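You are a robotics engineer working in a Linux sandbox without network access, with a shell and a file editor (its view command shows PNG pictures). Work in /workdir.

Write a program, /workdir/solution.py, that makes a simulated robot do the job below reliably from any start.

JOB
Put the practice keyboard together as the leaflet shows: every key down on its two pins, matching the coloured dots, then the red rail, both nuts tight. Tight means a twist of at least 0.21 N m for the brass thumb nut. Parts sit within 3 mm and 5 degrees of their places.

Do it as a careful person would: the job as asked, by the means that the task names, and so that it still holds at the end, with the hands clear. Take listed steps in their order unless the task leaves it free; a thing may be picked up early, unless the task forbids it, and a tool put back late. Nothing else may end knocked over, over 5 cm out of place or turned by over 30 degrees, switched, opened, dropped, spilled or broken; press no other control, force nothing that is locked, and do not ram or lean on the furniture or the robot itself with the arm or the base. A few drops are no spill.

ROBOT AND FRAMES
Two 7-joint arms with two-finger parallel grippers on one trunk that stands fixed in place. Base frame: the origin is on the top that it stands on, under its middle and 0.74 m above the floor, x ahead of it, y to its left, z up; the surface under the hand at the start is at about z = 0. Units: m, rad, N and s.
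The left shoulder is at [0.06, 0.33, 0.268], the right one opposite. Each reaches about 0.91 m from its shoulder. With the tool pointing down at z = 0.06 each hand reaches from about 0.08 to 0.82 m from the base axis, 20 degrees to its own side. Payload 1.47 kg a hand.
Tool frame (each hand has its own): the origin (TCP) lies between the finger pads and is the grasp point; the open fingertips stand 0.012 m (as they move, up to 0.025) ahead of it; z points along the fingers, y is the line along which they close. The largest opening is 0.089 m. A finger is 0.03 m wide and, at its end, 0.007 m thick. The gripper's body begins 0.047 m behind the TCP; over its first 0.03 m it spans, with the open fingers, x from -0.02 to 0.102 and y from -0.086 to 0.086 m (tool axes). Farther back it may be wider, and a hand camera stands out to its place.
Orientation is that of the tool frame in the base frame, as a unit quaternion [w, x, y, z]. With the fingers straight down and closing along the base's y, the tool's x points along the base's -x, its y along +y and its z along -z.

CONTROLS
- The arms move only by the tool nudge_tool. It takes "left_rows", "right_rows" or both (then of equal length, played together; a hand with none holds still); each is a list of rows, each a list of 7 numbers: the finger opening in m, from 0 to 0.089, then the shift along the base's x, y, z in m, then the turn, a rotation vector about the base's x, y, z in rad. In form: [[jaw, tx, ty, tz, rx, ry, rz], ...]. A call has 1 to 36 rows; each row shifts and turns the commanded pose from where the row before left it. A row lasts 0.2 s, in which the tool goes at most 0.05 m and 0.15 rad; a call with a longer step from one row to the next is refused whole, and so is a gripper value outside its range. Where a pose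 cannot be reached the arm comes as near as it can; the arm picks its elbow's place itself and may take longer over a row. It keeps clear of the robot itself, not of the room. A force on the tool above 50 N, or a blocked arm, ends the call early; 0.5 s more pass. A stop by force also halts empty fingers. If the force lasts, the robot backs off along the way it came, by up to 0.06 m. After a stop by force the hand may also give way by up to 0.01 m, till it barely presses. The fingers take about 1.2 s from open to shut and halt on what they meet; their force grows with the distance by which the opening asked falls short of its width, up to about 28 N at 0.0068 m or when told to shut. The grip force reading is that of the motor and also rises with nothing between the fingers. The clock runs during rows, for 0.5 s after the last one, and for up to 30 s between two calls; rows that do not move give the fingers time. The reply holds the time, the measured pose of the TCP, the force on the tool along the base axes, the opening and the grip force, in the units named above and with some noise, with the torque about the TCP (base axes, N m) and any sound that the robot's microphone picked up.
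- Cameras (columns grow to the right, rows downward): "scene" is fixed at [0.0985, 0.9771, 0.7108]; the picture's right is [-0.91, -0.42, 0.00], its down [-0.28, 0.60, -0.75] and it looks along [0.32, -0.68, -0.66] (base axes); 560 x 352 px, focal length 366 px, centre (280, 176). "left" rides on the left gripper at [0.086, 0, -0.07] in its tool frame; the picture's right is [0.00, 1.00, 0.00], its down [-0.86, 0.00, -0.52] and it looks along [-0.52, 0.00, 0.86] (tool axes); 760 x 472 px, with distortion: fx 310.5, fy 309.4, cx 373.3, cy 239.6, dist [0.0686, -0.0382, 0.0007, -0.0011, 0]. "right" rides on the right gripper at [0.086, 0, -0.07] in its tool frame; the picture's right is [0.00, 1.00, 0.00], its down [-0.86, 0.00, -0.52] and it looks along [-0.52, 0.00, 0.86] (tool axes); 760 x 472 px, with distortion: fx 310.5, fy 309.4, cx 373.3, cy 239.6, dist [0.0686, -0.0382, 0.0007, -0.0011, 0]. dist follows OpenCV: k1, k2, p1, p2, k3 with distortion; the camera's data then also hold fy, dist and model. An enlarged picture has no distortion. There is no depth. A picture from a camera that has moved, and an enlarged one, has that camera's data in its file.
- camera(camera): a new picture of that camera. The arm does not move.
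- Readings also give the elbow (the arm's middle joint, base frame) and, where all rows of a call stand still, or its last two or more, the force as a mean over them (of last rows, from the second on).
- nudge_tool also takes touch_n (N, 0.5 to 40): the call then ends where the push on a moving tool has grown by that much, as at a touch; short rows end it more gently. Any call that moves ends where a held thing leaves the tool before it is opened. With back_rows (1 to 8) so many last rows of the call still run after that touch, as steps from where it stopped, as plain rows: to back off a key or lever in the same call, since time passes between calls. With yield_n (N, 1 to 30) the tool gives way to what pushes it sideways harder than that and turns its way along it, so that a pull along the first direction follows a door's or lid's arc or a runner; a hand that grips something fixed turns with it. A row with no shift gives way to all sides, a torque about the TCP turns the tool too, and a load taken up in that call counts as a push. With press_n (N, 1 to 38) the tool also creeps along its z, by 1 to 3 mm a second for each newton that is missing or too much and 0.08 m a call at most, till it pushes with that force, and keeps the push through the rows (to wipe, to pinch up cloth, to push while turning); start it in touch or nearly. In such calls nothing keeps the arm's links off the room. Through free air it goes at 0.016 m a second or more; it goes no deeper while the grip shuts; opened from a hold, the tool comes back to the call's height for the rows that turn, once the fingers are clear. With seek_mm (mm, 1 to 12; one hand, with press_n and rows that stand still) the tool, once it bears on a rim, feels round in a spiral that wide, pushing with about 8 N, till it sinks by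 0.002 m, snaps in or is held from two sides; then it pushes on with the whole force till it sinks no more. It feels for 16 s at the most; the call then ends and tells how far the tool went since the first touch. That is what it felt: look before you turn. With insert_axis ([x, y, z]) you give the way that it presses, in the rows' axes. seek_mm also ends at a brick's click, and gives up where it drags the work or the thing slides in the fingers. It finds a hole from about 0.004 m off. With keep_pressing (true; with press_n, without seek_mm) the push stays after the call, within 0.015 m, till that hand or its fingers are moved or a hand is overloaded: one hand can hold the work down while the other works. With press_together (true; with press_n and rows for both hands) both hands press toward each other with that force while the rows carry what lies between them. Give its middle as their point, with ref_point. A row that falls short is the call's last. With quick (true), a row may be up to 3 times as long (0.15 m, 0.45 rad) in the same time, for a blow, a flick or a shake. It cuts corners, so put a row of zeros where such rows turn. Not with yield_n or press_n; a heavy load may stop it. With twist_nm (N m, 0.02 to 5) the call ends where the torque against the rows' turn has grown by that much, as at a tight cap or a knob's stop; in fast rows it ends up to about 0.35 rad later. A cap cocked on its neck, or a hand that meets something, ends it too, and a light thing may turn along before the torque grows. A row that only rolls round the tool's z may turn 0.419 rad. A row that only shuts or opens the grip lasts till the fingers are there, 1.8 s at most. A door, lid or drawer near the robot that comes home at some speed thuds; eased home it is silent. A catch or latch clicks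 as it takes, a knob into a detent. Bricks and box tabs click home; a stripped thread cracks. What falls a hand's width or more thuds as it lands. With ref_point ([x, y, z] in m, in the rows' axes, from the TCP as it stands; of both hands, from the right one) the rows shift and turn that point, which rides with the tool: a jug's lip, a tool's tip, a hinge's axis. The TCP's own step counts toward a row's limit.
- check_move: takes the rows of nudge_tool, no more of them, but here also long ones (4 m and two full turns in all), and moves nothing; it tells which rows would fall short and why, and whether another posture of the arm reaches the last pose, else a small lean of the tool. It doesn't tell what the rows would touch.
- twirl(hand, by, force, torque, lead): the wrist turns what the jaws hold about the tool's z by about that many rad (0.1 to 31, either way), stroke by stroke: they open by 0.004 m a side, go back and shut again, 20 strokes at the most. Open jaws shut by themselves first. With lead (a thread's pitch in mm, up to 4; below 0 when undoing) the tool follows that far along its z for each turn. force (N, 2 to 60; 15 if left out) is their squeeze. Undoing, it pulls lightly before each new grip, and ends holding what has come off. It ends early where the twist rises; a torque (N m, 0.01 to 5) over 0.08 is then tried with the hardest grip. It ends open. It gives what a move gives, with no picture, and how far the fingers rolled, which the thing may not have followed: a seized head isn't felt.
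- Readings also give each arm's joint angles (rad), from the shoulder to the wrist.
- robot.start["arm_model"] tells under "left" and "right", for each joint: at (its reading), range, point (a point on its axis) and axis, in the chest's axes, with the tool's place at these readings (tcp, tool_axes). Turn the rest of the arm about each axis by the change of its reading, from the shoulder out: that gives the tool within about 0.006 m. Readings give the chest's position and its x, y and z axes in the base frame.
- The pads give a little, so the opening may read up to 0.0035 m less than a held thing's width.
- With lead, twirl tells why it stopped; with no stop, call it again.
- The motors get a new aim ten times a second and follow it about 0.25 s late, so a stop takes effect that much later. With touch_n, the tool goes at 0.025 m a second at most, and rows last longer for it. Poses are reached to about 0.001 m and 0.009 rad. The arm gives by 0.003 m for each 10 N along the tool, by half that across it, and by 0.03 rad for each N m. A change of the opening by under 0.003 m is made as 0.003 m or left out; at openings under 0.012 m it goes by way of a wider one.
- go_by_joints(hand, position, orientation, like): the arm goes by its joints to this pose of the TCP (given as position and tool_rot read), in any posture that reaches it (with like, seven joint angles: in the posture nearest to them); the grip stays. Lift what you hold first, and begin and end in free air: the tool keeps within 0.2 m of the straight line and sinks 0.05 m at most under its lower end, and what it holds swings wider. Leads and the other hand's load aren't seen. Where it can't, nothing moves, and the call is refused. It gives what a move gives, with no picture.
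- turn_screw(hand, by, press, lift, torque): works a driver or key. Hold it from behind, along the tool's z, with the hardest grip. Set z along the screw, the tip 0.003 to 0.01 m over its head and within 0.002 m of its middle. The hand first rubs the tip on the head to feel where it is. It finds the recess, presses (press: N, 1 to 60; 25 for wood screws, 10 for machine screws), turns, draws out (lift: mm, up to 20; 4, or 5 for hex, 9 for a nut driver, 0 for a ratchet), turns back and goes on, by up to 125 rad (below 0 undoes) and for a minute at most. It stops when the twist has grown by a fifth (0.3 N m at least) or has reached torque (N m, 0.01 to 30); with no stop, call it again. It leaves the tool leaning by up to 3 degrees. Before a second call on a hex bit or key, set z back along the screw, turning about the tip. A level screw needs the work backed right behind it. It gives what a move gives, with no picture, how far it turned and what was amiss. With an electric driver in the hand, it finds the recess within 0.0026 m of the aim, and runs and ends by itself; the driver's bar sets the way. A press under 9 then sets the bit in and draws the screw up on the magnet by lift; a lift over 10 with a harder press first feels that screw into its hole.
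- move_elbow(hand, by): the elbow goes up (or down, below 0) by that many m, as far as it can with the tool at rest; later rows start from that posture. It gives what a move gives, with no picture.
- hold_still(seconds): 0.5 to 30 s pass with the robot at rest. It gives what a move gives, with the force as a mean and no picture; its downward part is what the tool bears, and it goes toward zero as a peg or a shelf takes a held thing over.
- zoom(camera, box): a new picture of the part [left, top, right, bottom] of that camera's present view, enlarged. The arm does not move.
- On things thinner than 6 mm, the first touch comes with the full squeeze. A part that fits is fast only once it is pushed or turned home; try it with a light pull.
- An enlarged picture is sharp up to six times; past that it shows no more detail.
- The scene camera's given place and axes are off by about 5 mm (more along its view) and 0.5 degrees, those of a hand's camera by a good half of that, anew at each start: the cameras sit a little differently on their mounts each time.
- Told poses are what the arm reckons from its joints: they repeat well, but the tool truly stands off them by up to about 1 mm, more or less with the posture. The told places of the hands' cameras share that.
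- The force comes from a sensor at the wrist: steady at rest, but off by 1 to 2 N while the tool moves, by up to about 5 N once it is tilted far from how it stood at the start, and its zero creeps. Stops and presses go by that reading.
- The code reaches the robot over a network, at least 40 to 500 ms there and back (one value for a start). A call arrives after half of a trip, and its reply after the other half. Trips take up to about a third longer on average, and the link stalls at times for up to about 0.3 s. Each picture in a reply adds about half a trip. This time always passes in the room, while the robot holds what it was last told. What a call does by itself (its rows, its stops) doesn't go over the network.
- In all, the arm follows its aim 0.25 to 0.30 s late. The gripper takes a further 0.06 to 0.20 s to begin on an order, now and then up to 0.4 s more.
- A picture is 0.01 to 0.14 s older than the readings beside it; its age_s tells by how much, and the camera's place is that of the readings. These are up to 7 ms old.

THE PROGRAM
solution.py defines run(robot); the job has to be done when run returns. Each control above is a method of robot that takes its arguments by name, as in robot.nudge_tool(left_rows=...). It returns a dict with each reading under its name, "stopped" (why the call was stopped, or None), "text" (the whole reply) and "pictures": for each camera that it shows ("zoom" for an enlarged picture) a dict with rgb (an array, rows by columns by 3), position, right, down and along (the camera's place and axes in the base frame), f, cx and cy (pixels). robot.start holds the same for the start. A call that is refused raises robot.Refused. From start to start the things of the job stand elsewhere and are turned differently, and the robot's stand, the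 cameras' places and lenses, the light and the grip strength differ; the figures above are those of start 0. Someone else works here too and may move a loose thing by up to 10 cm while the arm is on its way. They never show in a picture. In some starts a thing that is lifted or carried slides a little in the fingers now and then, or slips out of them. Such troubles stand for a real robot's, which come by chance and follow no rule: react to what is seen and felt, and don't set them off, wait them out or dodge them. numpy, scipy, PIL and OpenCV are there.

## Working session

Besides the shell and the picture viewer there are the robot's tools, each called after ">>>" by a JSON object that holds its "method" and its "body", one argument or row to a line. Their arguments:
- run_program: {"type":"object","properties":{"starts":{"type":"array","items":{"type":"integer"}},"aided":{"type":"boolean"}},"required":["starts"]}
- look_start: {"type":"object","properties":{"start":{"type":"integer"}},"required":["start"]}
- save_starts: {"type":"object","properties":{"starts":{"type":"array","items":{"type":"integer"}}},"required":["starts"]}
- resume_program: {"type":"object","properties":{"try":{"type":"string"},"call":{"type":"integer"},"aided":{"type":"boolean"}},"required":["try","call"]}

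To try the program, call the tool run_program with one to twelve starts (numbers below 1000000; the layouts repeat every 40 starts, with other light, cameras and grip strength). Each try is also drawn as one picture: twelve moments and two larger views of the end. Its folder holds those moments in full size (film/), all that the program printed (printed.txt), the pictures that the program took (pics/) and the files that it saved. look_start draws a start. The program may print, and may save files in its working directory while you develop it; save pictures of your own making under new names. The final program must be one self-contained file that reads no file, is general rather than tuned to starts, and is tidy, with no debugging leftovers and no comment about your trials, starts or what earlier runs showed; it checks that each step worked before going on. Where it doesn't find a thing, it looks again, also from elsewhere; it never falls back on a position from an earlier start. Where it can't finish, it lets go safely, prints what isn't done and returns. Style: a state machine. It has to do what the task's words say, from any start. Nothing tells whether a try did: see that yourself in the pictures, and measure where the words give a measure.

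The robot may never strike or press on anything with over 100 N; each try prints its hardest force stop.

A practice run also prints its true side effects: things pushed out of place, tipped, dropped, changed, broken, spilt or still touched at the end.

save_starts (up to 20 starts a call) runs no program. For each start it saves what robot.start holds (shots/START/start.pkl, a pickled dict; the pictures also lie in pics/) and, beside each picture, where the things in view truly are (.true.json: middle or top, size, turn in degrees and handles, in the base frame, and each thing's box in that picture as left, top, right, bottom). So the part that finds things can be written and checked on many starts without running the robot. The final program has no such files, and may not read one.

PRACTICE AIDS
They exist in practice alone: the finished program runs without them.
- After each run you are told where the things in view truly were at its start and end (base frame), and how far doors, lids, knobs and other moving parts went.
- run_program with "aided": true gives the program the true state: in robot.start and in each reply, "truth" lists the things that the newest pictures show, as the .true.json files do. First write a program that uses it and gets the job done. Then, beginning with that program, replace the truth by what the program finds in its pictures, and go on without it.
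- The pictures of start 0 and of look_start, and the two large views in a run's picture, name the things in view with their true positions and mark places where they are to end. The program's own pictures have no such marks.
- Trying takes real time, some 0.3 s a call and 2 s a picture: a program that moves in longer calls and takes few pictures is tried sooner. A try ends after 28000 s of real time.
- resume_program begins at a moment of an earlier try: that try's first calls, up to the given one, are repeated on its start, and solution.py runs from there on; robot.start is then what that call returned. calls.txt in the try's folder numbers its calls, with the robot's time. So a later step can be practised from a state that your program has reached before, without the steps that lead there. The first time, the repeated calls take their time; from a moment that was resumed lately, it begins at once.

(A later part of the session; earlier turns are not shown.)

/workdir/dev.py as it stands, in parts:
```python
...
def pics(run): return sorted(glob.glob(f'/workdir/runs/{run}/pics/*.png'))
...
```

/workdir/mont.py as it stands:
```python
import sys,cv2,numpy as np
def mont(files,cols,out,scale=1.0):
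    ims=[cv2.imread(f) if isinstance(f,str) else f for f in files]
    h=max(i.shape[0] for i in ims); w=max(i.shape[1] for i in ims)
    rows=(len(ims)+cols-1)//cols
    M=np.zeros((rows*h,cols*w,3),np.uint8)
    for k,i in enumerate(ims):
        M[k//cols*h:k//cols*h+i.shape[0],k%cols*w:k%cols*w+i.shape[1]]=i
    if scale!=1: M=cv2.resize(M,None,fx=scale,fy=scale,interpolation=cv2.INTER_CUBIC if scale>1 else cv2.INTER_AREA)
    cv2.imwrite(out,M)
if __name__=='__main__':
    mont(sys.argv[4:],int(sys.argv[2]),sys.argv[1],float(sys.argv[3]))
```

```bash
cd /workdir && for s in 0 3; do echo == $s; sed -n '/^grasp/,$p' runs/021_start$s/log.txt | sed '/thumb nut/,$d' | grep -v '^carry\|^lower\|fit dots' | sed 's/(left hand).*//' | cut -c1-150 | head -62; done
```

```text
== 0
grasp call 37 t 57.2 red rail left
    #40 fit rail [-1.96 -0.23 -0.26 | 0.0 -0.9 -0.9] sh 0.82 n 130 col 0.08
      ! 41 nudge_tool stopped in row 12 
    F [-0.4  0.6  1.1] [-0.05 -0.05  0.  ] w 0.0292 held 
choose call 41 t 63.8 red rail left
    plan left cost 0.56 open 0.0290 grasp [30.00 -0.00 29.94 | 0.0 0.0 3141.6]  [-0.4  1.7  0.2 -1.9  3.2  0.2]
locate call 42 t 65.3 red rail left
    #44 detect rail [184.80 4.40 -0.02 | 0.0 -0.0 1539.4] 0.98 90 0.68 ; [184.80 4.40 -0.02 | 0.0 0.0 -1602.2] 0.98 90 0.68 ; [184.46 -6.34 -0.02 | -0
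    plan left cost 0.56 open 0.0290 grasp [30.00 -0.00 29.94 | 0.0 0.0 3141.6]  
choose call 44 t 66.9 red rail left
    plan left cost 0.54 open 0.0290 grasp [-15.00 0.00 29.94 | 0.0 0.0 0.0]  [-0.4  1.7  0.2 -1.9  3.2  0.2]
locate call 44 t 66.9 red rail left
    #46 detect rail [184.74 5.44 -0.25 | -0.6 0.6 1539.1] 0.81 130 0.96 ; [184.74 5.44 -0.25 | -0.6 -0.6 -1602.5] 0.81 130 0.96
    #46 fit nut [3.40 0.39 -0.01 | 0.1 -0.0 -0.0] sh 0.93 n 44 col 0.82
    #46 fit nut [-0.10 -0.44 -0.01 | -0.1 -0.0 0.0] sh 0.93 n 44 col 0.98
    plan left cost 0.54 open 0.0290 grasp [-15.00 0.00 29.94 | 0.0 0.0 0.0]  
grasp call 46 t 68.8 red rail left
    #49 fit rail [1.20 0.39 -0.35 | -0.0 1.5 -1.0] sh 0.80 n 130 col 0.95
    F [-0.3  0.   0.3] [-0.08 -0.04  0.  ] w 0.0221 held [0.00 0.00 0.00 | 0.0 0.0 0.0]
    #54 fit rail [0.44 -0.67 -2.01 | 0.3 1.4 2.6] sh 0.94 n 94 col 0.38
    #56 fit rail [0.31 -0.67 -0.11 | -0.0 -1.1 -5.5] sh 0.93 n 94 col 0.26
      ! 57 nudge_tool stopped in row 22 
    #58 fit rail [-0.22 0.24 -0.05 | -0.2 -2.7 2.0] sh 0.86 n 93 col 0.37
    F [-0.2  0.3 -0.3] [-0.06 -0.02  0.  ] w 0.0221 held [0.53 -1.10 -2.18 | 0.0 -2.3 -1.0]
   short [23.63018651 24.22927944] State.CARRY
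    #62 fit rail [-0.08 -0.12 -0.53 | 0.1 -2.9 2.3] sh 0.93 n 94 col 0.38
    #64 fit rail [0.13 -0.02 0.04 | -0.1 -3.0 -2.3] sh 0.81 n 93 col 0.37
      ! 65 nudge_tool stopped in row 22 
    #66 fit rail [0.17 0.20 0.36 | -0.2 3.5 1.4] sh 0.90 n 94 col 0.37
    F [-0.2  0.  -0.1] [-0.02 -0.03  0.  ] w 0.0221 held [0.75 -1.05 -2.30 | -0.2 -4.7 0.4]
   short [23.46460938 23.71122356] State.CARRY
    #70 fit rail [-0.29 0.34 -0.33 | 0.1 -4.9 1.2] sh 0.94 n 93 col 0.38
    #72 fit rail [0.07 -0.41 0.19 | -0.0 3.5 -2.1] sh 0.82 n 93 col 0.49
    #74 fit rail [-0.26 0.01 -0.54 | 0.1 -2.5 -0.1] sh 0.91 n 93 col 0.36
    F [0.1 0.9 0.1] [-0.08 -0.03  0.02] w 0.0221 held [0.27 -1.09 -2.99 | -0.1 -8.5 -0.6]
   short [-0.84367694  0.19000043] State.RELEASE
    #78 fit rail [0.57 -0.04 0.10 | 0.1 -5.6 1.3] sh 0.93 n 94 col 0.38
    #80 fit rail [-0.27 -0.19 0.09 | -0.1 2.8 -1.5] sh 0.83 n 93 col 0.53
    #82 fit rail [0.19 0.35 -0.15 | 0.1 -2.0 1.8] sh 0.95 n 93 col 0.36
    F [0.1 2.9 0.8] [ 0.11 -0.03  0.  ] w 0.0221 held [0.76 -0.98 -2.95 | -0.0 -13.3 0.9]
   short [-0.73360807  0.10671463] State.RELEASE
    #86 fit rail [0.03 0.24 0.31 | 0.0 0.1 0.0] sh 0.91 n 93 col 0.37
    #88 fit rail [-0.08 -0.44 0.33 | -0.0 7.7 -1.5] sh 0.92 n 91 col 0.52
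      ! 89 nudge_tool stopped in row 18 
    #90 fit rail [0.00 -0.27 0.36 | -0.1 -1.0 -1.6] sh 0.95 n 91 col 0.37
    F [-0.1  0.2 -0.1] [-0.05 -0.02  0.  ] w 0.0221 held [0.69 -1.44 -1.95 | -0.0 -6.5 -2.2]
   short [24.14176307 24.43821366] State.CARRY
    #94 fit rail [0.27 0.38 -0.42 | -0.0 -4.0 4.9] sh 0.91 n 92 col 0.38
    #96 fit rail [-0.57 -0.18 0.24 | -0.1 4.7 -5.2] sh 0.92 n 91 col 0.51
    #98 fit rail [0.07 -0.05 -0.88 | -0.0 -5.7 0.5] sh 0.96 n 93 col 0.52
    F [-2.4  3.2  2. ] [ 0.09  0.03 -0.04] w 0.0221 held [0.47 -1.30 -3.02 | -0.2 -11.5 -2.0]
   short [-2.216459    0.02644653] State.RELEASE
    #102 fit rail [0.33 0.31 0.32 | 0.0 -2.9 1.8] sh 0.92 n 92 col 0.38
    #104 fit rail [0.27 -0.17 0.30 | -0.1 4.5 -1.1] sh 0.87 n 91 col 0.52
      ! 105 nudge_tool stopped in row 18 
    #106 fit rail [-0.41 -0.03 0.17 | -0.1 5.7 0.0] sh 0.96 n 91 col 0.51
    F [-0.5  0.4  0. ] [-0.07 -0.08  0.01] w 0.0221 held [0.64 -1.19 -2.22 | -0.3 -4.3 -1.3]
   short [23.99359761 24.13741609] State.CARRY
    #110 fit rail [0.14 0.26 -0.23 | 0.0 -8.1 5.3] sh 0.93 n 91 col 0.37
    #112 fit rail [-0.29 -0.11 0.18 | -0.1 5.9 -6.7] sh 0.96 n 89 col 0.50
      ! 113 nudge_tool stopped in row 18 
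    #114 fit rail [0.18 -0.14 0.24 | -0.1 -1.4 -0.2] sh 0.92 n 89 col 0.52
== 3
grasp call 37 t 56.8 red rail left
    #40 fit rail [-0.67 0.07 -0.72 | 0.1 -2.7 -1.3] sh 0.89 n 130 col 0.95
    F [-0.3  0.3  0.3] [-0.1  -0.03 -0.01] w 0.022 held [0.00 0.00 0.00 | 0.0 0.0 0.0]
    #45 fit rail [0.41 0.12 -0.57 | 0.1 9.7 -1.4] sh 0.90 n 87 col 0.35
    #47 fit rail [-0.17 -0.07 -0.33 | 0.1 0.5 -0.5] sh 0.82 n 87 col 0.37
    #49 fit rail [0.40 0.02 -0.69 | -0.1 1.7 3.0] sh 0.98 n 90 col 0.37
    F [ 0.1  0.3 -0.1] [-0.04  0.01 -0.01] w 0.022 held [0.63 0.06 -1.59 | 0.1 12.0 1.1]
   short [-1.18891133 -1.22311862] State.RELEASE
    #53 fit rail [0.04 0.09 0.20 | -0.1 3.1 -0.0] sh 0.94 n 90 col 0.35
    #55 fit rail [-0.53 0.30 -0.36 | -0.1 0.4 -0.6] sh 0.95 n 91 col 0.37
    #57 fit rail [-0.15 -0.19 -0.34 | 0.0 1.6 2.8] sh 0.97 n 90 col 0.38
    F [0.  0.7 0. ] [ 0.05 -0.04 -0.03] w 0.022 held [-0.02 0.26 -2.07 | 0.0 17.2 3.4]
   short [-0.26282321 -0.1957198 ] State.RELEASE
    #61 fit rail [0.48 0.30 0.66 | -0.1 1.3 -1.1] sh 0.97 n 90 col 0.35
    #63 fit rail [-0.15 -0.22 -0.12 | 0.1 -6.1 -1.8] sh 0.94 n 90 col 0.37
    #65 fit rail [0.08 0.05 -0.27 | -0.2 3.4 1.5] sh 0.96 n 89 col 0.37
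    F [-0.9 -0.5 -0.1] [ 0.02 -0.02 -0.09] w 0.022 held [0.39 0.39 -1.80 | -0.2 15.8 2.0]
   short [-0.3249707  -0.82095366] State.RELEASE
    #69 fit rail [0.23 -0.17 0.34 | -0.0 1.1 -1.3] sh 0.94 n 90 col 0.36
    #71 fit rail [-0.20 0.23 0.26 | -0.0 -5.6 -2.1] sh 0.94 n 89 col 0.36
    #73 fit rail [-0.38 -0.43 -0.42 | 0.0 3.1 2.8] sh 0.94 n 90 col 0.37
    F [-0.3 -0.1  0. ] [ 0.01 -0.05 -0.01] w 0.022 held [0.04 0.02 -1.62 | -0.2 14.4 1.4]
   short [-0.17997097 -1.27168534] State.RELEASE
    #77 fit rail [0.46 0.22 0.08 | -0.0 3.2 0.1] sh 0.94 n 90 col 0.36
    #79 fit rail [-1.02 0.17 0.66 | -0.1 -9.8 -0.2] sh 0.86 n 91 col 0.26
    #81 fit rail [0.46 -0.33 -0.85 | 0.1 -5.7 1.6] sh 0.94 n 94 col 0.37
    F [ 0.  -0.9  2.9] [0.37 0.   0.  ] w 0.022 held [-0.06 0.08 -1.71 | -0.2 2.0 2.9]
   short [ 1.09310841 -0.08412715] State.RELEASE
    #85 fit rail [0.09 0.02 1.29 | 0.1 9.3 -0.3] sh 0.94 n 86 col 0.37
    #87 fit rail [-0.15 -0.13 0.13 | -0.0 -2.7 1.0] sh 0.93 n 89 col 0.37
    #89 fit rail [-0.64 0.12 -0.13 | -0.1 5.0 -2.2] sh 0.95 n 86 col 0.36
    F [-3.2  1.8  3.2] [0.26 0.05 0.01] w 0.022 held [-0.76 0.09 -0.41 | -0.3 13.6 1.4]
   short [ 2.49200241 -0.22787625] State.RELEASE
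    #93 fit rail [0.17 0.08 0.49 | -0.0 7.7 1.5] sh 0.94 n 81 col 0.36
    #95 fit rail [0.46 0.60 -1.01 | -0.2 -9.1 -1.8] sh 0.90 n 91 col 0.37
    #97 fit rail [-0.17 -0.24 -0.86 | -0.1 -1.3 -2.1] sh 0.91 n 93 col 0.37
    F [-0.3 -0.3  2.1] [ 0.25 -0.01  0.  ] w 0.022 held [-0.33 0.53 -1.80 | -0.6 10.9 -1.0]
   short [0.73257542 0.38034572] State.RELEASE
    #101 fit rail [-0.24 -0.46 0.06 | 0.0 5.1 2.3] sh 0.91 n 95 col 0.36
    #103 fit rail [0.06 -0.03 -0.18 | 0.0 2.2 -0.6] sh 0.91 n 91 col 0.37
    #105 fit rail [-0.03 -0.02 -1.22 | -0.1 -8.2 -1.4] sh 0.93 n 103 col 0.50
    F [-0.3 -0.7  1.5] [ 0.19  0.01 -0.05] w 0.022 held [-0.56 0.01 -3.13 | -0.7 9.9 -0.7]
   short [-1.42433828 -0.69723558] State.RELEASE
release call 105 t 168.7 red rail left
inspect call 107 t 171.7 red rail left
    #110 fit rail [-0.43 -0.08 -0.66 | 1.5 -3.5 0.1] sh 0.83 n 88 col 0.95
choose call 110 t 176.1 red rail left
    plan left cost 0.47 open 0.0395 grasp [0.00 0.00 28.77 | 0.0 0.0 392.7]  [ 1.2  1.  -1.2 -2.4  3.6  2.7]
```

```bash
cd /workdir && sed -n '/thumb nut 1/,$p' runs/021_start3/log.txt | sed 's/(left hand).*//' | cut -c1-170 | head -120
```

```text
locate call 111 t 177.6 thumb nut 1 left
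    #113 detect nut [90.68 -114.89 0.01 | 0.0 -0.0 -0.0] 1.00 44 0.98
    plan left cost 0.47 open 0.0395 grasp [0.00 0.00 28.77 | 0.0 0.0 392.7]  
grasp call 113 t 179.9 thumb nut 1 left
    #116 fit nut [0.07 0.21 -0.01 | -0.1 0.1 0.0] sh 0.77 n 44 col 0.97
    F [-0.5  0.3  0.6] [-0.04 -0.08  0.  ] w 0.0276 held [0.00 0.00 0.00 | 0.0 0.0 0.0]
carry call 118 t 189.6 thumb nut 1 left
    #121 fit nut [1.17 0.15 0.17 | -0.4 2.2 0.0] sh 1.00 n 33 col 0.98
    #121 fit dots [0.35 0.04 -0.04 | 0.0 0.0 -1.1] sh 0.87 n 112 col 0.00
lower call 121 t 194.1 thumb nut 1 left
    #123 fit nut [-0.60 -0.01 -0.21 | -0.1 10.3 0.0] sh 1.00 n 33 col 0.98
      ! 124 nudge_tool stopped in row 5 
    #125 fit nut [-0.38 -0.45 -0.42 | -0.2 -4.4 -0.0] sh 1.00 n 33 col 0.98
    F [-0.9 -0.1  1.2] [ 0.   -0.01 -0.02] w 0.0269 held [0.18 -0.31 -0.46 | -0.7 8.0 0.0]
   short [1.8521598 1.8521598] State.TIGHTEN
stroke 0 2.40 2.40 t 209.1 [ 0.5 -3.2  0.5] [-0.02 -0.06  0.01] -0.01 0.0269 [-0.20 -1.10 -0.70 | -2.0 -2.0 -700.4]
    #131 fit nut [-1.02 0.20 -1.10 | -0.2 -0.1 -0.0] sh 1.00 n 44 col 0.98
    nut at [435.84308336 142.51825799  75.1782973 ]
stroke 1 2.40 4.80 t 220.5 [-3.  -1.1  0.4] [-0.02 -0.03  0.  ] -0.01 0.0269 [-1.40 -0.20 -0.70 | 4.1 6.1 -697.9]
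stroke 2 2.40 7.19 t 233.7 [-3.  -0.9  0.3] [-0.04 -0.04  0.02] -0.01 0.0273 [-1.00 -0.40 -1.30 | 2.0 4.1 -696.0]
stroke 3 2.40 9.59 t 247.1 [-5.   1.5  2.3] [0.07 0.11 0.02] -0.02 0.028 [-1.10 -0.40 -1.00 | 0.0 6.1 -700.4]
stroke 4 2.40 11.99 t 258.7 [-3.7  0.1  0.2] [ 0.01 -0.02  0.  ] 0.0 0.028 [-1.60 0.20 -1.50 | 0.0 6.1 -697.9]
    #148 fit nut [-0.85 -0.50 -1.45 | 0.0 -0.1 -0.0] sh 0.98 n 44 col 0.96
    nut at [435.85032933 142.67267003  73.63041192]
stroke 5 2.40 14.40 t 272.1 [-3.5 -3.6  0.5] [ 0.01 -0.04  0.01] -0.02 0.0269 [-0.50 -0.80 -1.70 | -4.1 4.1 -702.3]
stroke 6 2.40 16.80 t 284.6 [-4.6 -2.6  1. ] [ 0.   -0.11 -0.01] -0.01 0.0269 [-0.80 -0.60 -1.90 | 2.0 4.1 -700.4]
stroke 7 2.40 19.19 t 296.8 [-3.3 -1.4  0.5] [ 0.01 -0.1   0.01] -0.01 0.0273 [-0.80 -0.50 -2.80 | 2.0 4.1 -697.9]
stroke 8 2.39 21.59 t 309.9 [-4.   0.   0.3] [0.05 0.07 0.01] -0.02 0.028 [-1.30 -0.10 -3.00 | 0.0 4.1 -694.1]
    #165 fit nut [-1.31 -0.25 -1.48 | 0.0 -0.1 -0.0] sh 0.95 n 44 col 0.96
    nut at [435.63486632 142.82751261  72.50668068]
stroke 9 2.40 23.99 t 322.3 [-3.9  0.4  0.4] [ 0.   -0.03  0.01] -0.01 0.028 [-1.30 -0.20 -3.30 | 2.0 8.2 -700.4]
stroke 10 2.40 26.39 t 335.4 [-3.7 -3.   0.7] [-0.03 -0.01 -0.02] -0.01 0.0269 [-0.20 -0.90 -3.50 | -4.1 4.1 -700.4]
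stroke 11 2.39 28.78 t 348.2 [-3.4 -2.3  0.9] [ 0.04 -0.01  0.01] -0.01 0.0269 [-0.80 -0.50 -3.30 | 2.0 2.0 -694.1]
stroke 12 2.40 31.18 t 361.4 [-4.2  0.7  0.7] [0.01 0.11 0.01] -0.01 0.0276 [-1.30 0.00 -4.60 | -4.1 4.1 -702.3]
    #182 fit nut [-0.18 1.65 -0.72 | 0.1 -0.2 -0.0] sh 0.98 n 44 col 0.97
    nut at [435.73952665 142.54345548  70.84945985]
stroke 13 2.40 33.58 t 374.4 [-3.7  1.2  0.5] [0.01 0.14 0.02] -0.02 0.028 [-1.40 0.00 -4.90 | 0.0 4.1 -697.9]
stroke 14 2.40 35.99 t 388.3 [-4.6  0.   0.7] [ 0.12 -0.01 -0.03] -0.02 0.028 [-0.80 -0.20 -5.20 | 4.1 6.1 -702.3]
      ! 193 nudge_tool stopped in row 13 
stroke 15 1.78 37.77 t 400.4 [-0.8  0.6  1.2] [ 0.09  0.1  -0.02] -0.02 0.0269 [0.10 -0.30 -5.50 | -4.0 4.0 -82.0]
   step 1.810 [-0.9  0.6  0.9] [-0.07  0.01  0.11] 0.13
   step 1.838 [-0.3  1.   1. ] [-0.26  0.    0.07] 0.09
   step 1.870 [-0.6  0.7  1.3] [-0.05  0.06  0.18] 0.20
   step 1.898 [-0.1 -0.5  0.8] [0.18 0.02 0.1 ] 0.12
   step 1.929 [ 0.4 -0.6  0.6] [ 0.17 -0.05  0.06] 0.08
   step 1.959 [-0.4  0.8  0.6] [-0.21 -0.01  0.18] 0.20
   step 1.983 [ 0.5 -0.4  0.6] [ 0.03 -0.04  0.16] 0.18
   step 2.013 [ 0.  -0.4  0.5] [ 0.1  -0.06  0.17] 0.19
   step 2.042 [ 0.1 -0.1  0.7] [-0.06  0.01  0.31] 0.33
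   step 2.070 [-0.1 -0.1  0.7] [-0.05  0.08  0.28] 0.30
   step 2.101 [-0.6 -0.3  0.5] [ 0.07 -0.06  0.18] 0.20
   step 2.133 [-0.6  0.1  0.8] [-0.06  0.04  0.24] 0.26
   step 2.158 [-0.5  0.   0.5] [0.   0.04 0.26] 0.28
   step 2.193 [ 0.  -0.1  0.9] [-0.08  0.09  0.37] 0.39
   still [-0.07  0.1   0.19]
   open [-0.03  0.   -0.02]
    #210 fit nut [-1.87 1.10 -0.68 | 0.2 -0.2 0.0] sh 0.95 n 44 col 0.98
    nut at [435.72096385 142.88085012  69.811534  ]
choose call 211 t 423.4 thumb nut 1 left
    #216 fit frame [4.81 -3.18 1.39 | 2.8 4.2 8.2] sh 0.72 n 375 col 0.94
    #216 fit frame [-0.09 -0.28 0.86 | 0.8 0.9 0.1] sh 0.76 n 374 col 0.94
    #218 fit frame [-3.04 -3.52 1.60 | -0.7 6.8 -1.0] sh 0.77 n 388 col 0.57
    #218 fit frame [0.28 0.00 0.76 | -0.7 1.9 0.2] sh 0.80 n 388 col 0.61
    #220 fit frame [-1.61 0.75 3.09 | -2.1 9.0 -3.1] sh 0.76 n 388 col 0.94
    #220 fit frame [-0.01 -0.02 0.93 | -2.0 -1.5 0.0] sh 0.84 n 387 col 0.94
    #222 fit frame [-2.56 -1.07 1.82 | -4.0 6.5 1.7] sh 0.69 n 370 col 0.94
    #222 fit frame [-0.14 0.39 1.22 | -2.9 2.7 -0.4] sh 0.82 n 370 col 0.94
    #224 fit frame [-5.24 4.08 1.38 | 0.4 6.2 2.4] sh 0.51 n 282 col 0.00
    #224 fit frame [0.75 0.32 1.41 | 0.6 5.9 -1.0] sh 0.74 n 282 col 0.00
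    #226 fit frame [-0.30 1.03 2.57 | -0.8 11.1 -1.4] sh 0.58 n 350 col 0.00
    #226 fit frame [0.41 0.18 1.11 | -2.5 2.7 -1.7] sh 0.69 n 350 col 0.00
    #228 fit frame [-0.10 4.68 1.68 | -1.3 9.5 3.9] sh 0.72 n 349 col 0.02
    #228 fit frame [0.29 0.13 0.80 | -0.1 4.4 -0.5] sh 0.84 n 348 col 0.02
    plan right cost 0.61 open 0.0395 grasp [0.00 0.00 28.77 | 0.0 0.0 1178.1]  [0. 0. 0. 0. 0. 0.]
survey call 228 t 448.7 thumb nut 2 right
    nut 0.059 0.224 0 1.00 0.98 ; frame 0.358 0.036 3 0.93 0.94
choose call 247 t 485.6 thumb nut 2 right
    #249 fit frame [5.05 -4.15 1.57 | 3.5 5.0 0.9] sh 0.71 n 376 col 0.94
    #249 fit frame [-0.10 -0.31 1.01 | 1.3 0.9 0.1] sh 0.78 n 376 col 0.94
    #251 fit frame [-2.83 -3.11 1.53 | -0.3 6.3 0.6] sh 0.76 n 388 col 0.45
    #251 fit frame [0.31 0.00 0.75 | -0.5 1.7 0.1] sh 0.79 n 388 col 0.43
    #253 fit frame [-1.66 0.74 2.99 | -1.5 8.8 -3.3] sh 0.76 n 387 col 0.94
    #253 fit frame [0.00 -0.05 0.92 | -1.5 -1.6 -0.2] sh 0.84 n 387 col 0.94
    #255 fit frame [-2.45 -1.18 1.79 | -3.9 6.5 2.6] sh 0.66 n 369 col 0.94
    #255 fit frame [-0.18 0.34 1.23 | -3.1 3.4 -0.9] sh 0.80 n 369 col 0.94
    #257 fit frame [-5.78 3.80 1.12 | 0.4 5.1 2.6] sh 0.45 n 283 col 0.00
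    #257 fit frame [0.97 0.48 1.45 | 0.4 6.3 0.2] sh 0.65 n 282 col 0.00
    #259 fit frame [-0.21 1.01 2.61 | -1.1 11.4 -3.0] sh 0.56 n 350 col 0.00
    #259 fit frame [0.35 0.11 1.04 | -3.4 2.5 -1.5] sh 0.71 n 350 col 0.00
    #261 fit frame [0.35 4.80 1.77 | -1.1 9.9 4.3] sh 0.74 n 350 col 0.01
    #261 fit frame [0.27 0.14 0.82 | 0.2 4.4 -0.2] sh 0.87 n 349 col 0.01
    plan right cost 0.61 open 0.0395 grasp [0.00 0.00 28.77 | 0.0 0.0 1178.1]  [0. 0. 0. 0. 0. 0.]
survey call 261 t 505.8 thumb nut 2 right
      ! 268 nudge_tool None ['left hand out of reach, approached as far as the arm can: row 6 (row 6: joint 1, 7 at its end (1 is at the shoulder); short by 0.035 m and 0
      ! 270 nudge_tool None ['left hand out of reach, approached as far as the arm can: row 1 (row 1: joint 1, 7 at its end (1 is at the shoulder); short by 0.024 m and 0
    nut 0.059 0.224 0 0.98 0.98 ; frame 0.358 0.036 3 0.95 0.94
choose call 281 t 543.5 thumb nut 2 right
    #283 fit frame [5.20 -3.95 1.57 | 3.2 5.1 1.0] sh 0.70 n 374 col 0.94
    #283 fit frame [-0.12 -0.29 0.96 | 1.1 1.3 0.3] sh 0.78 n 374 col 0.94
    #285 fit frame [-3.25 -3.34 1.60 | -0.9 6.8 -0.5] sh 0.76 n 388 col 0.51
    #285 fit frame [0.24 -0.01 0.69 | -0.8 1.9 0.1] sh 0.81 n 388 col 0.51
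    #287 fit frame [-1.39 0.87 3.15 | -1.8 9.3 -2.6] sh 0.76 n 387 col 0.94
    #287 fit frame [-0.01 -0.00 0.97 | -1.5 -1.6 0.1] sh 0.84 n 387 col 0.94
    #289 fit frame [-2.46 -1.36 1.77 | -4.1 6.6 1.4] sh 0.67 n 369 col 0.94
    #289 fit frame [-0.12 0.43 1.25 | -2.9 2.9 -0.3] sh 0.82 n 369 col 0.94
    #291 fit frame [-5.81 3.87 1.03 | 0.2 4.9 1.9] sh 0.44 n 282 col 0.00
    #291 fit frame [1.12 0.43 1.58 | 0.7 7.0 -0.3] sh 0.66 n 282 col 0.00
    #293 fit frame [-0.33 1.25 2.69 | -1.2 11.5 -1.5] sh 0.58 n 350 col 0.00
    #293 fit frame [0.48 0.29 1.18 | -2.8 2.9 -1.2] sh 0.75 n 350 col 0.00
    #295 fit frame [-0.05 4.45 1.75 | -1.1 9.9 3.5] sh 0.72 n 349 col 0.01
    #295 fit frame [0.31 0.15 0.87 | 0.1 4.8 -0.4] sh 0.86 n 348 col 0.01
    plan right cost 0.61 open 0.0395 grasp [0.00 0.00 28.77 | 0.0 0.0 1178.1]  [0. 0. 0. 0. 0. 0.]
survey call 295 t 564.9 thumb nut 2 right
      ! 302 nudge_tool None ['left hand out of reach, approached as far as the arm can: row 6 (row 6: joint 1, 7 at its end (1 is at the shoulder); short by 0.034 m and 0
      ! 304 nudge_tool None ['left hand out of reach, approached as far as the arm can: row 1 (row 1: joint 1, 7 at its end (1 is at the shoulder); short by 0.024 m and 0
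    nut 0.059 0.224 0 0.95 0.95 ; frame 0.359 0.036 3 0.95 0.94
choose call 314 t 603.4 thumb nut 2 right
    #316 fit frame [5.27 -4.02 1.55 | 3.4 5.0 1.2] sh 0.70 n 376 col 0.94
    #316 fit frame [-0.13 -0.28 0.92 | 1.3 1.3 0.3] sh 0.76 n 376 col 0.94
    #318 fit frame [-3.28 -3.22 1.54 | -0.7 6.4 -0.8] sh 0.76 n 388 col 0.55
```

```bash
cd /workdir
cat > t8.py <<'E'
from dev import *
from mont import mont
np.set_printoptions(suppress=True,linewidth=200,precision=2)
ims=[]
for run,ks in (('021_start0',(-3,-2)),('021_start3',(20,21))):
  P=pics(run)
  for k in ks:
    im=cv2.imread(P[k]); ims.append(cv2.resize(im[:,310:440],None,fx=3.4,fy=2,interpolation=cv2.INTER_CUBIC))
mont(ims,4,'v/a.png')
E
python3 t8.py
```

```text
(no output)
```

View /workdir/v/a.png

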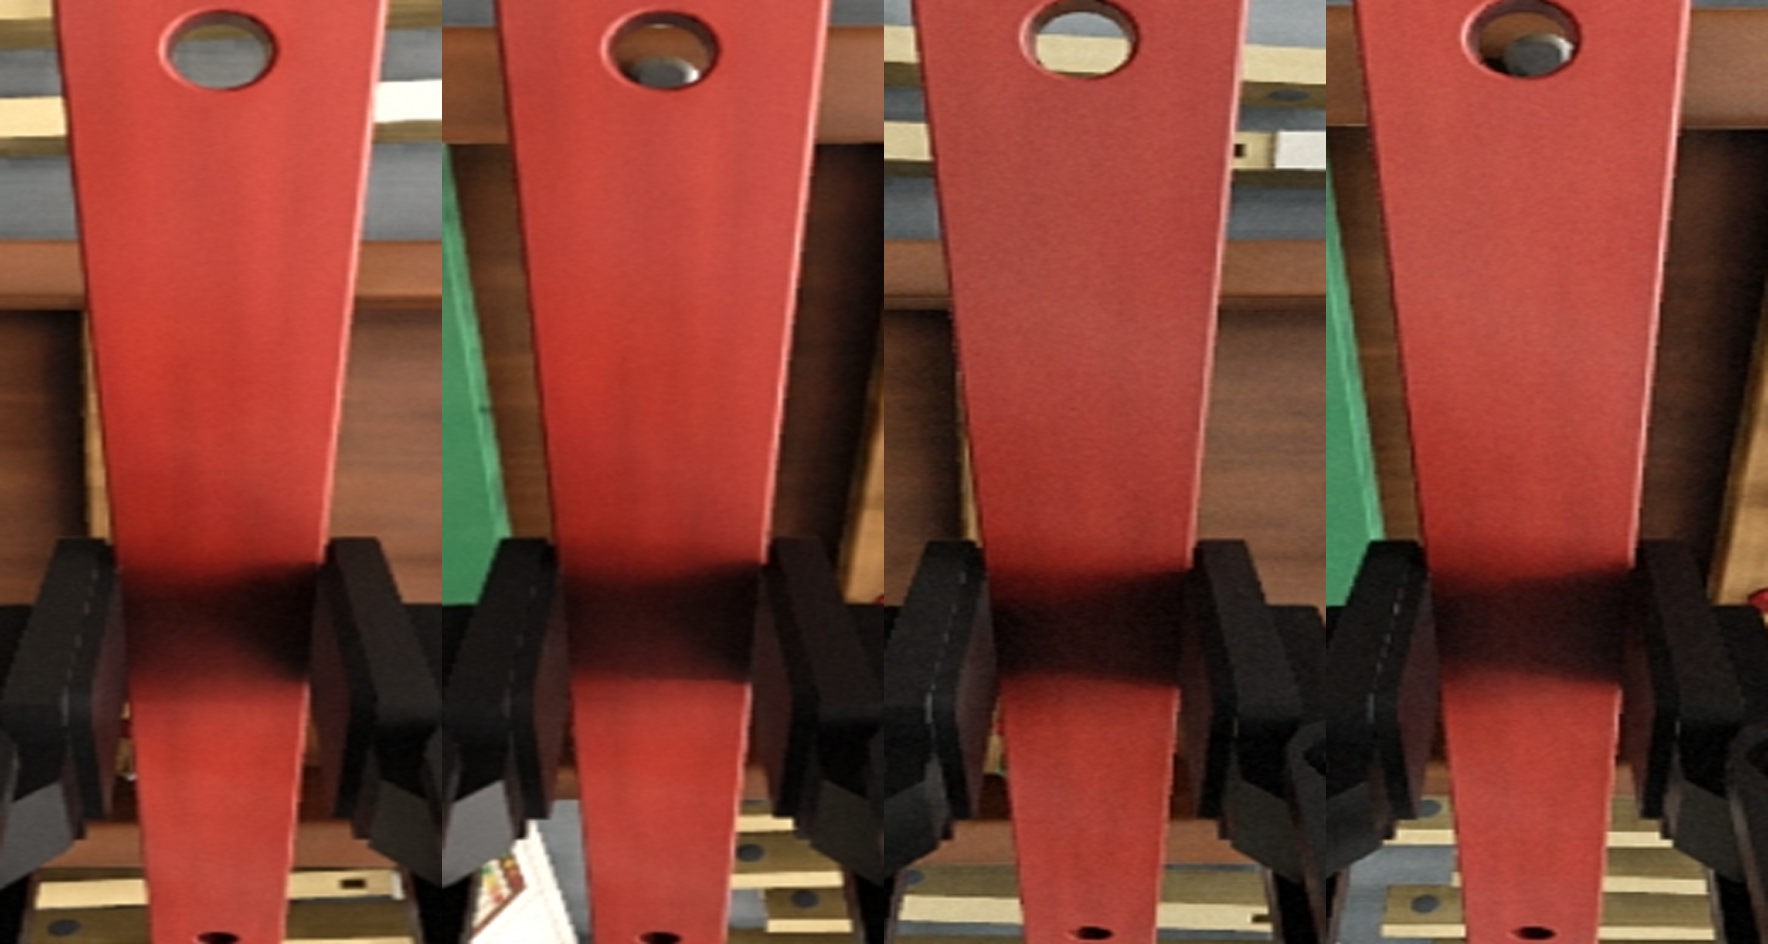

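```bash
cd /workdir && grep -A2 "^carry" runs/014_start0/log.txt | grep -v "frame\|carry\|dots\|--" | cut -c1-90; cat > solution.py <<'E'
import numpy as np
def run(robot):
    print(robot.start['left_ft_torque'], 'arm_model' in robot.start)
    tot=0
    for k in range(16):
        d=0.1 if k<10 else 0.2
        r=robot.nudge_tool(left_rows=[[0,0,0,0,0,0,-d/2]]*2); tot+=d
        T=[robot.hold_still(seconds=0.5) for _ in range(4)]
        z=[t['left_ft_torque'][2] for t in T]
        print(f'{tot:.1f}',r['left_ft_torque'][2],z,f'{np.mean(z):.3f}',T[-1]['left_force'],r['left_gripper_width'],[l for l in r['text'].split('\n') if 'sound' in l or 'heard' in l or 'crack' in l])
    r=robot.nudge_tool(left_rows=[[0.036,0,0,0,0,0,0]]); print(r['left_ft_torque'])
    r=robot.nudge_tool(left_rows=[[0.036,0,0,0.04,0,0,0]])
    robot.camera(camera='left')
E
```

```text
    #45 fit C [1.27 -0.28 0.14 | 0.2 7.4 4.5] sh 0.97 n 71 col 0.64
    #72 fit D [0.76 0.33 -0.88 | -0.1 -2.5 -3.6] sh 0.94 n 71 col 0.61
    #91 fit E [0.72 0.11 -0.89 | 0.1 -2.3 -4.0] sh 0.96 n 71 col 0.63
    #112 fit F [1.52 -0.44 -1.34 | 0.2 -2.5 3.3] sh 0.96 n 72 col 0.63
    #133 fit G [0.74 -0.07 -0.68 | -0.0 -3.2 -2.5] sh 0.96 n 70 col 0.63
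    #154 fit A [0.36 -0.54 -0.68 | 0.3 -0.2 4.3] sh 0.99 n 69 col 0.62
    #176 fit B [-0.61 0.04 -0.01 | -0.0 2.5 -2.3] sh 0.94 n 69 col 0.60
    #195 fit top C [0.91 0.81 -0.86 | -0.4 0.6 -4.0] sh 0.99 n 75 col 0.68
    #214 fit black [-0.69 -0.40 0.46 | 1.1 5.5 -2.4] sh 0.94 n 66 col 0.81
```

>>> {"method": "resume_program", "body": {
  "try": "021_start3",
  "call": 193,
  "aided": true
}}

```text
start 3: the program ran to its end; ended at 492 s after 83 calls; force stops 0; side effects: none; picture: runs/022_start3/film.png
truly, at the start (base frame, m): key frame middle [0.36, 0.033, 0.042], turned -88.0 degrees; white c key middle [0.444, -0.266, 0.011], turned -93.0 degrees; white d key middle [0.318, 0.28, 0.011], turned -93.0 degrees; white e key middle [0.34, -0.114, 0.011], turned -90.0 degrees; white f key middle [0.334, -0.315, 0.011], turned -91.0 degrees; white g key middle [0.312, 0.2, 0.011], turned -91.0 degrees; white a key middle [0.385, -0.216, 0.011], turned -90.0 degrees; white b key middle [0.334, 0.444, 0.011], turned -90.0 degrees; white top c key middle [0.324, 0.367, 0.011], turned -93.0 degrees; black key middle [0.366, 0.237, 0.017], turned -90.0 degrees; black key middle [0.366, 0.323, 0.017], turned -90.0 degrees; black key middle [0.366, 0.408, 0.017], turned -90.0 degrees; black key middle [0.433, -0.151, 0.017], turned 88.0 degrees; black key middle [0.309, -0.39, 0.017], turned -98.0 degrees; key stop rail middle [0.159, -0.008, 0.007], turned -92.0 degrees; brass thumb nut middle [0.059, 0.223, 0.008], turned -127.0 degrees
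truly, at the end (base frame, m): key frame middle [0.36, 0.036, 0.042], turned -87.0 degrees; white c key middle [0.444, -0.266, 0.011], turned -93.0 degrees; white d key middle [0.318, 0.28, 0.011], turned -93.0 degrees; white e key middle [0.34, -0.114, 0.011], turned -90.0 degrees; white f key middle [0.334, -0.315, 0.011], turned -91.0 degrees; white g key middle [0.312, 0.2, 0.011], turned -91.0 degrees; white a key middle [0.385, -0.216, 0.011], turned -90.0 degrees; white b key middle [0.334, 0.444, 0.011], turned -90.0 degrees; white top c key middle [0.324, 0.367, 0.011], turned -93.0 degrees; black key middle [0.366, 0.237, 0.017], turned -90.0 degrees; black key middle [0.366, 0.323, 0.017], turned -90.0 degrees; black key middle [0.366, 0.408, 0.017], turned -90.0 degrees; black key middle [0.433, -0.151, 0.017], turned 88.0 degrees; black key middle [0.309, -0.39, 0.017], turned -98.0 degrees; key stop rail middle [0.441, 0.039, 0.064], turned -87.0 degrees; brass thumb nut middle [0.059, 0.223, 0.008], turned -127.0 degrees
[0.09, 0.1, -0.02] True
0.1 0.12 [-0.01, -0.04, 0.03, 0.1] 0.020 [-0.5, 0.7, 1.2] 0.0269 []
0.2 0.22 [0.11, 0.19, -0.07, -0.05] 0.045 [0.4, 0.6, 0.7] 0.0262 []
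0.3 0.37 [0.14, 0.16, 0.0, -0.02] 0.070 [-0.5, -0.2, 0.5] 0.0269 []
0.4 0.41 [0.19, 0.22, 0.12, 0.13] 0.165 [0.0, -0.1, 0.8] 0.0273 []
0.5 0.3 [0.23, 0.19, 0.2, 0.18] 0.200 [-0.6, -2.7, 0.7] 0.0276 []
0.6 0.22 [0.22, 0.19, -0.03, 0.04] 0.105 [-1.4, -2.5, 0.7] 0.028 []
0.7 0.14 [0.15, 0.08, 0.0, -0.01] 0.055 [-2.0, -2.2, 0.5] 0.028 []
0.8 0.09 [-0.02, 0.01, -0.02, 0.03] 0.000 [-1.6, -2.1, 0.3] 0.0276 []
0.9 -0.02 [-0.02, -0.19, -0.12, -0.04] -0.092 [-1.8, -1.9, 0.8] 0.0273 []
1.0 0.27 [0.19, 0.1, -0.05, 0.14] 0.095 [-3.4, -2.3, 0.7] 0.0269 []
1.2 0.07 [0.11, 0.03, 0.08, -0.02] 0.050 [-5.3, 4.0, 2.3] 0.0276 []
1.4 0.06 [0.08, 0.02, 0.02, 0.0] 0.030 [-3.5, 2.7, 1.4] 0.028 []
1.6 0.05 [0.05, 0.06, 0.01, 0.0] 0.030 [-3.3, 2.3, 1.1] 0.028 []
1.8 0.01 [0.0, 0.06, 0.03, 0.06] 0.037 [-2.1, 2.3, 0.8] 0.028 []
2.0 0.02 [0.02, 0.05, 0.02, 0.06] 0.038 [-2.9, 2.6, 0.4] 0.028 []
2.2 0.06 [0.06, 0.01, 0.0, 0.0] 0.017 [-3.1, 2.6, 0.4] 0.028 []
[-0.08, -0.01, -0.02]
```

```bash
cd /workdir && cat > solution.py <<'E'
import numpy as np
def extra(r): return [l for l in r['text'].split('\n') if not l.startswith(('left_','right_','chest','t:','truth','stops so far','stopped in','left joints','right joints'))]
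def nut(robot):
    r=robot.camera(camera='left')
    return [(t['centre'],t['yaw'],t['tilt']) for t in r['truth'] if 'nut' in t['name'] and t['centre'][2]>.05]
def run(robot):
    r=robot.camera(camera='left'); print([t for t in r['truth'] if 'nut' in t['name']])
    tot=0
    for k in range(14):
        d=0.1 if k<10 else 0.3
        r=robot.nudge_tool(left_rows=[[0,0,0,0,0,0,-d/2]]*2); tot+=d
        T=[robot.hold_still(seconds=0.5) for _ in range(2)]
        print(f'{tot:.1f}',r['left_ft_torque'][2],[t['left_ft_torque'][2] for t in T],r['left_gripper_width'],r['left_gripper_force'],nut(robot),[extra(x) for x in [r]+T])
    print(T[0]['text'][:300])
E
```

```text
(no output)
```

>>> {"method": "resume_program", "body": {
  "try": "021_start3",
  "call": 193,
  "aided": true
}}

```text
start 3: the program ran to its end; ended at 450 s after 57 calls; force stops 0; side effects: kb nut1 is still touched; picture: runs/023_start3/film.png
truly, at the start (base frame, m): key frame middle [0.36, 0.033, 0.042], turned -88.0 degrees; white c key middle [0.444, -0.266, 0.011], turned -93.0 degrees; white d key middle [0.318, 0.28, 0.011], turned -93.0 degrees; white e key middle [0.34, -0.114, 0.011], turned -90.0 degrees; white f key middle [0.334, -0.315, 0.011], turned -91.0 degrees; white g key middle [0.312, 0.2, 0.011], turned -91.0 degrees; white a key middle [0.385, -0.216, 0.011], turned -90.0 degrees; white b key middle [0.334, 0.444, 0.011], turned -90.0 degrees; white top c key middle [0.324, 0.367, 0.011], turned -93.0 degrees; black key middle [0.366, 0.237, 0.017], turned -90.0 degrees; black key middle [0.366, 0.323, 0.017], turned -90.0 degrees; black key middle [0.366, 0.408, 0.017], turned -90.0 degrees; black key middle [0.433, -0.151, 0.017], turned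 88.0 degrees; black key middle [0.309, -0.39, 0.017], turned -98.0 degrees; key stop rail middle [0.159, -0.008, 0.007], turned -92.0 degrees; brass thumb nut middle [0.059, 0.223, 0.008], turned -127.0 degrees
truly, at the end (base frame, m): key frame middle [0.361, 0.035, 0.042], turned -88.0 degrees; white c key middle [0.444, -0.266, 0.011], turned -93.0 degrees; white d key middle [0.318, 0.28, 0.011], turned -93.0 degrees; white e key middle [0.34, -0.114, 0.011], turned -90.0 degrees; white f key middle [0.334, -0.315, 0.011], turned -91.0 degrees; white g key middle [0.312, 0.2, 0.011], turned -91.0 degrees; white a key middle [0.385, -0.216, 0.011], turned -90.0 degrees; white b key middle [0.334, 0.444, 0.011], turned -90.0 degrees; white top c key middle [0.324, 0.367, 0.011], turned -93.0 degrees; black key middle [0.366, 0.237, 0.017], turned -90.0 degrees; black key middle [0.366, 0.323, 0.017], turned -90.0 degrees; black key middle [0.366, 0.408, 0.017], turned -90.0 degrees; black key middle [0.433, -0.151, 0.017], turned 88.0 degrees; black key middle [0.309, -0.39, 0.017], turned -98.0 degrees; key stop rail middle [0.441, 0.038, 0.064], turned -87.0 degrees; brass thumb nut middle [0.059, 0.223, 0.008], turned -127.0 degrees
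[{'name': 'brass thumb nut', 'centre': [0.059, 0.223, 0.008], 'size': [0.028, 0.027, 0.016], 'yaw': -127.0, 'tilt': 0, 'foot_top_z': [0.0, 0.016]}]
0.1 0.16 [0.09, 0.13] 0.0269 27.9 [] [[], [], []]
0.2 0.27 [0.12, 0.2] 0.0269 27.5 [] [[], [], []]
0.3 0.28 [0.2, 0.17] 0.0269 28.3 [] [[], [], []]
0.4 0.31 [0.17, 0.21] 0.0273 28.3 [] [[], [], []]
0.5 0.27 [0.11, 0.19] 0.0276 27.9 [] [[], [], []]
0.6 0.19 [0.06, 0.13] 0.028 28.0 [] [[], [], []]
0.7 0.16 [0.15, 0.11] 0.028 27.4 [] [[], [], []]
0.8 0.08 [0.0, -0.06] 0.0276 28.1 [] [[], [], []]
0.9 -0.08 [-0.12, -0.07] 0.0273 27.8 [] [[], [], []]
1.0 0.28 [0.31, 0.2] 0.0269 28.0 [] [[], [], []]
1.3 0.07 [0.05, 0.01] 0.028 27.5 [] [['left hand out of reach, approached as far as the arm can: row 2 (row 2: joint 7 at its end (1 is at the shoulder); short by 0.0 m and 0.07 rad)'], [], []]
1.6 0.0 [0.06, 0.02] 0.028 27.9 [] [['left hand out of reach, approached as far as the arm can: row 1 (row 1: joint 7 at its end (1 is at the shoulder); short by 0.0 m and 0.157 rad)'], [], []]
1.9 0.03 [0.05, 0.03] 0.028 27.6 [] [['left hand out of reach, approached as far as the arm can: row 1 (row 1: joint 7 at its end (1 is at the shoulder); short by 0.0 m and 0.157 rad)'], [], []]
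2.2 0.02 [0.06, 0.02] 0.028 28.0 [] [['left hand out of reach, approached as far as the arm can: row 1 (row 1: joint 7 at its end (1 is at the shoulder); short by 0.0 m and 0.157 rad)'], [], []]
t: 448.7
left_position: [0.4361, 0.1423, 0.0998]
left_tool_rot: [-0.004, 0.605, 0.796, 0.001]
left_force: [-0.8, 2.9, 0.7]
left_mean force: [-1.47, 3.09, 1.15]
left_ft_torque: [0.02, 0.11, 0.06]
left_gripper_width: 0.028
left_gripper_force: 27.8
left_joint angles: [-0.862, 1.749, 1.861, 2.265, -1.51
```

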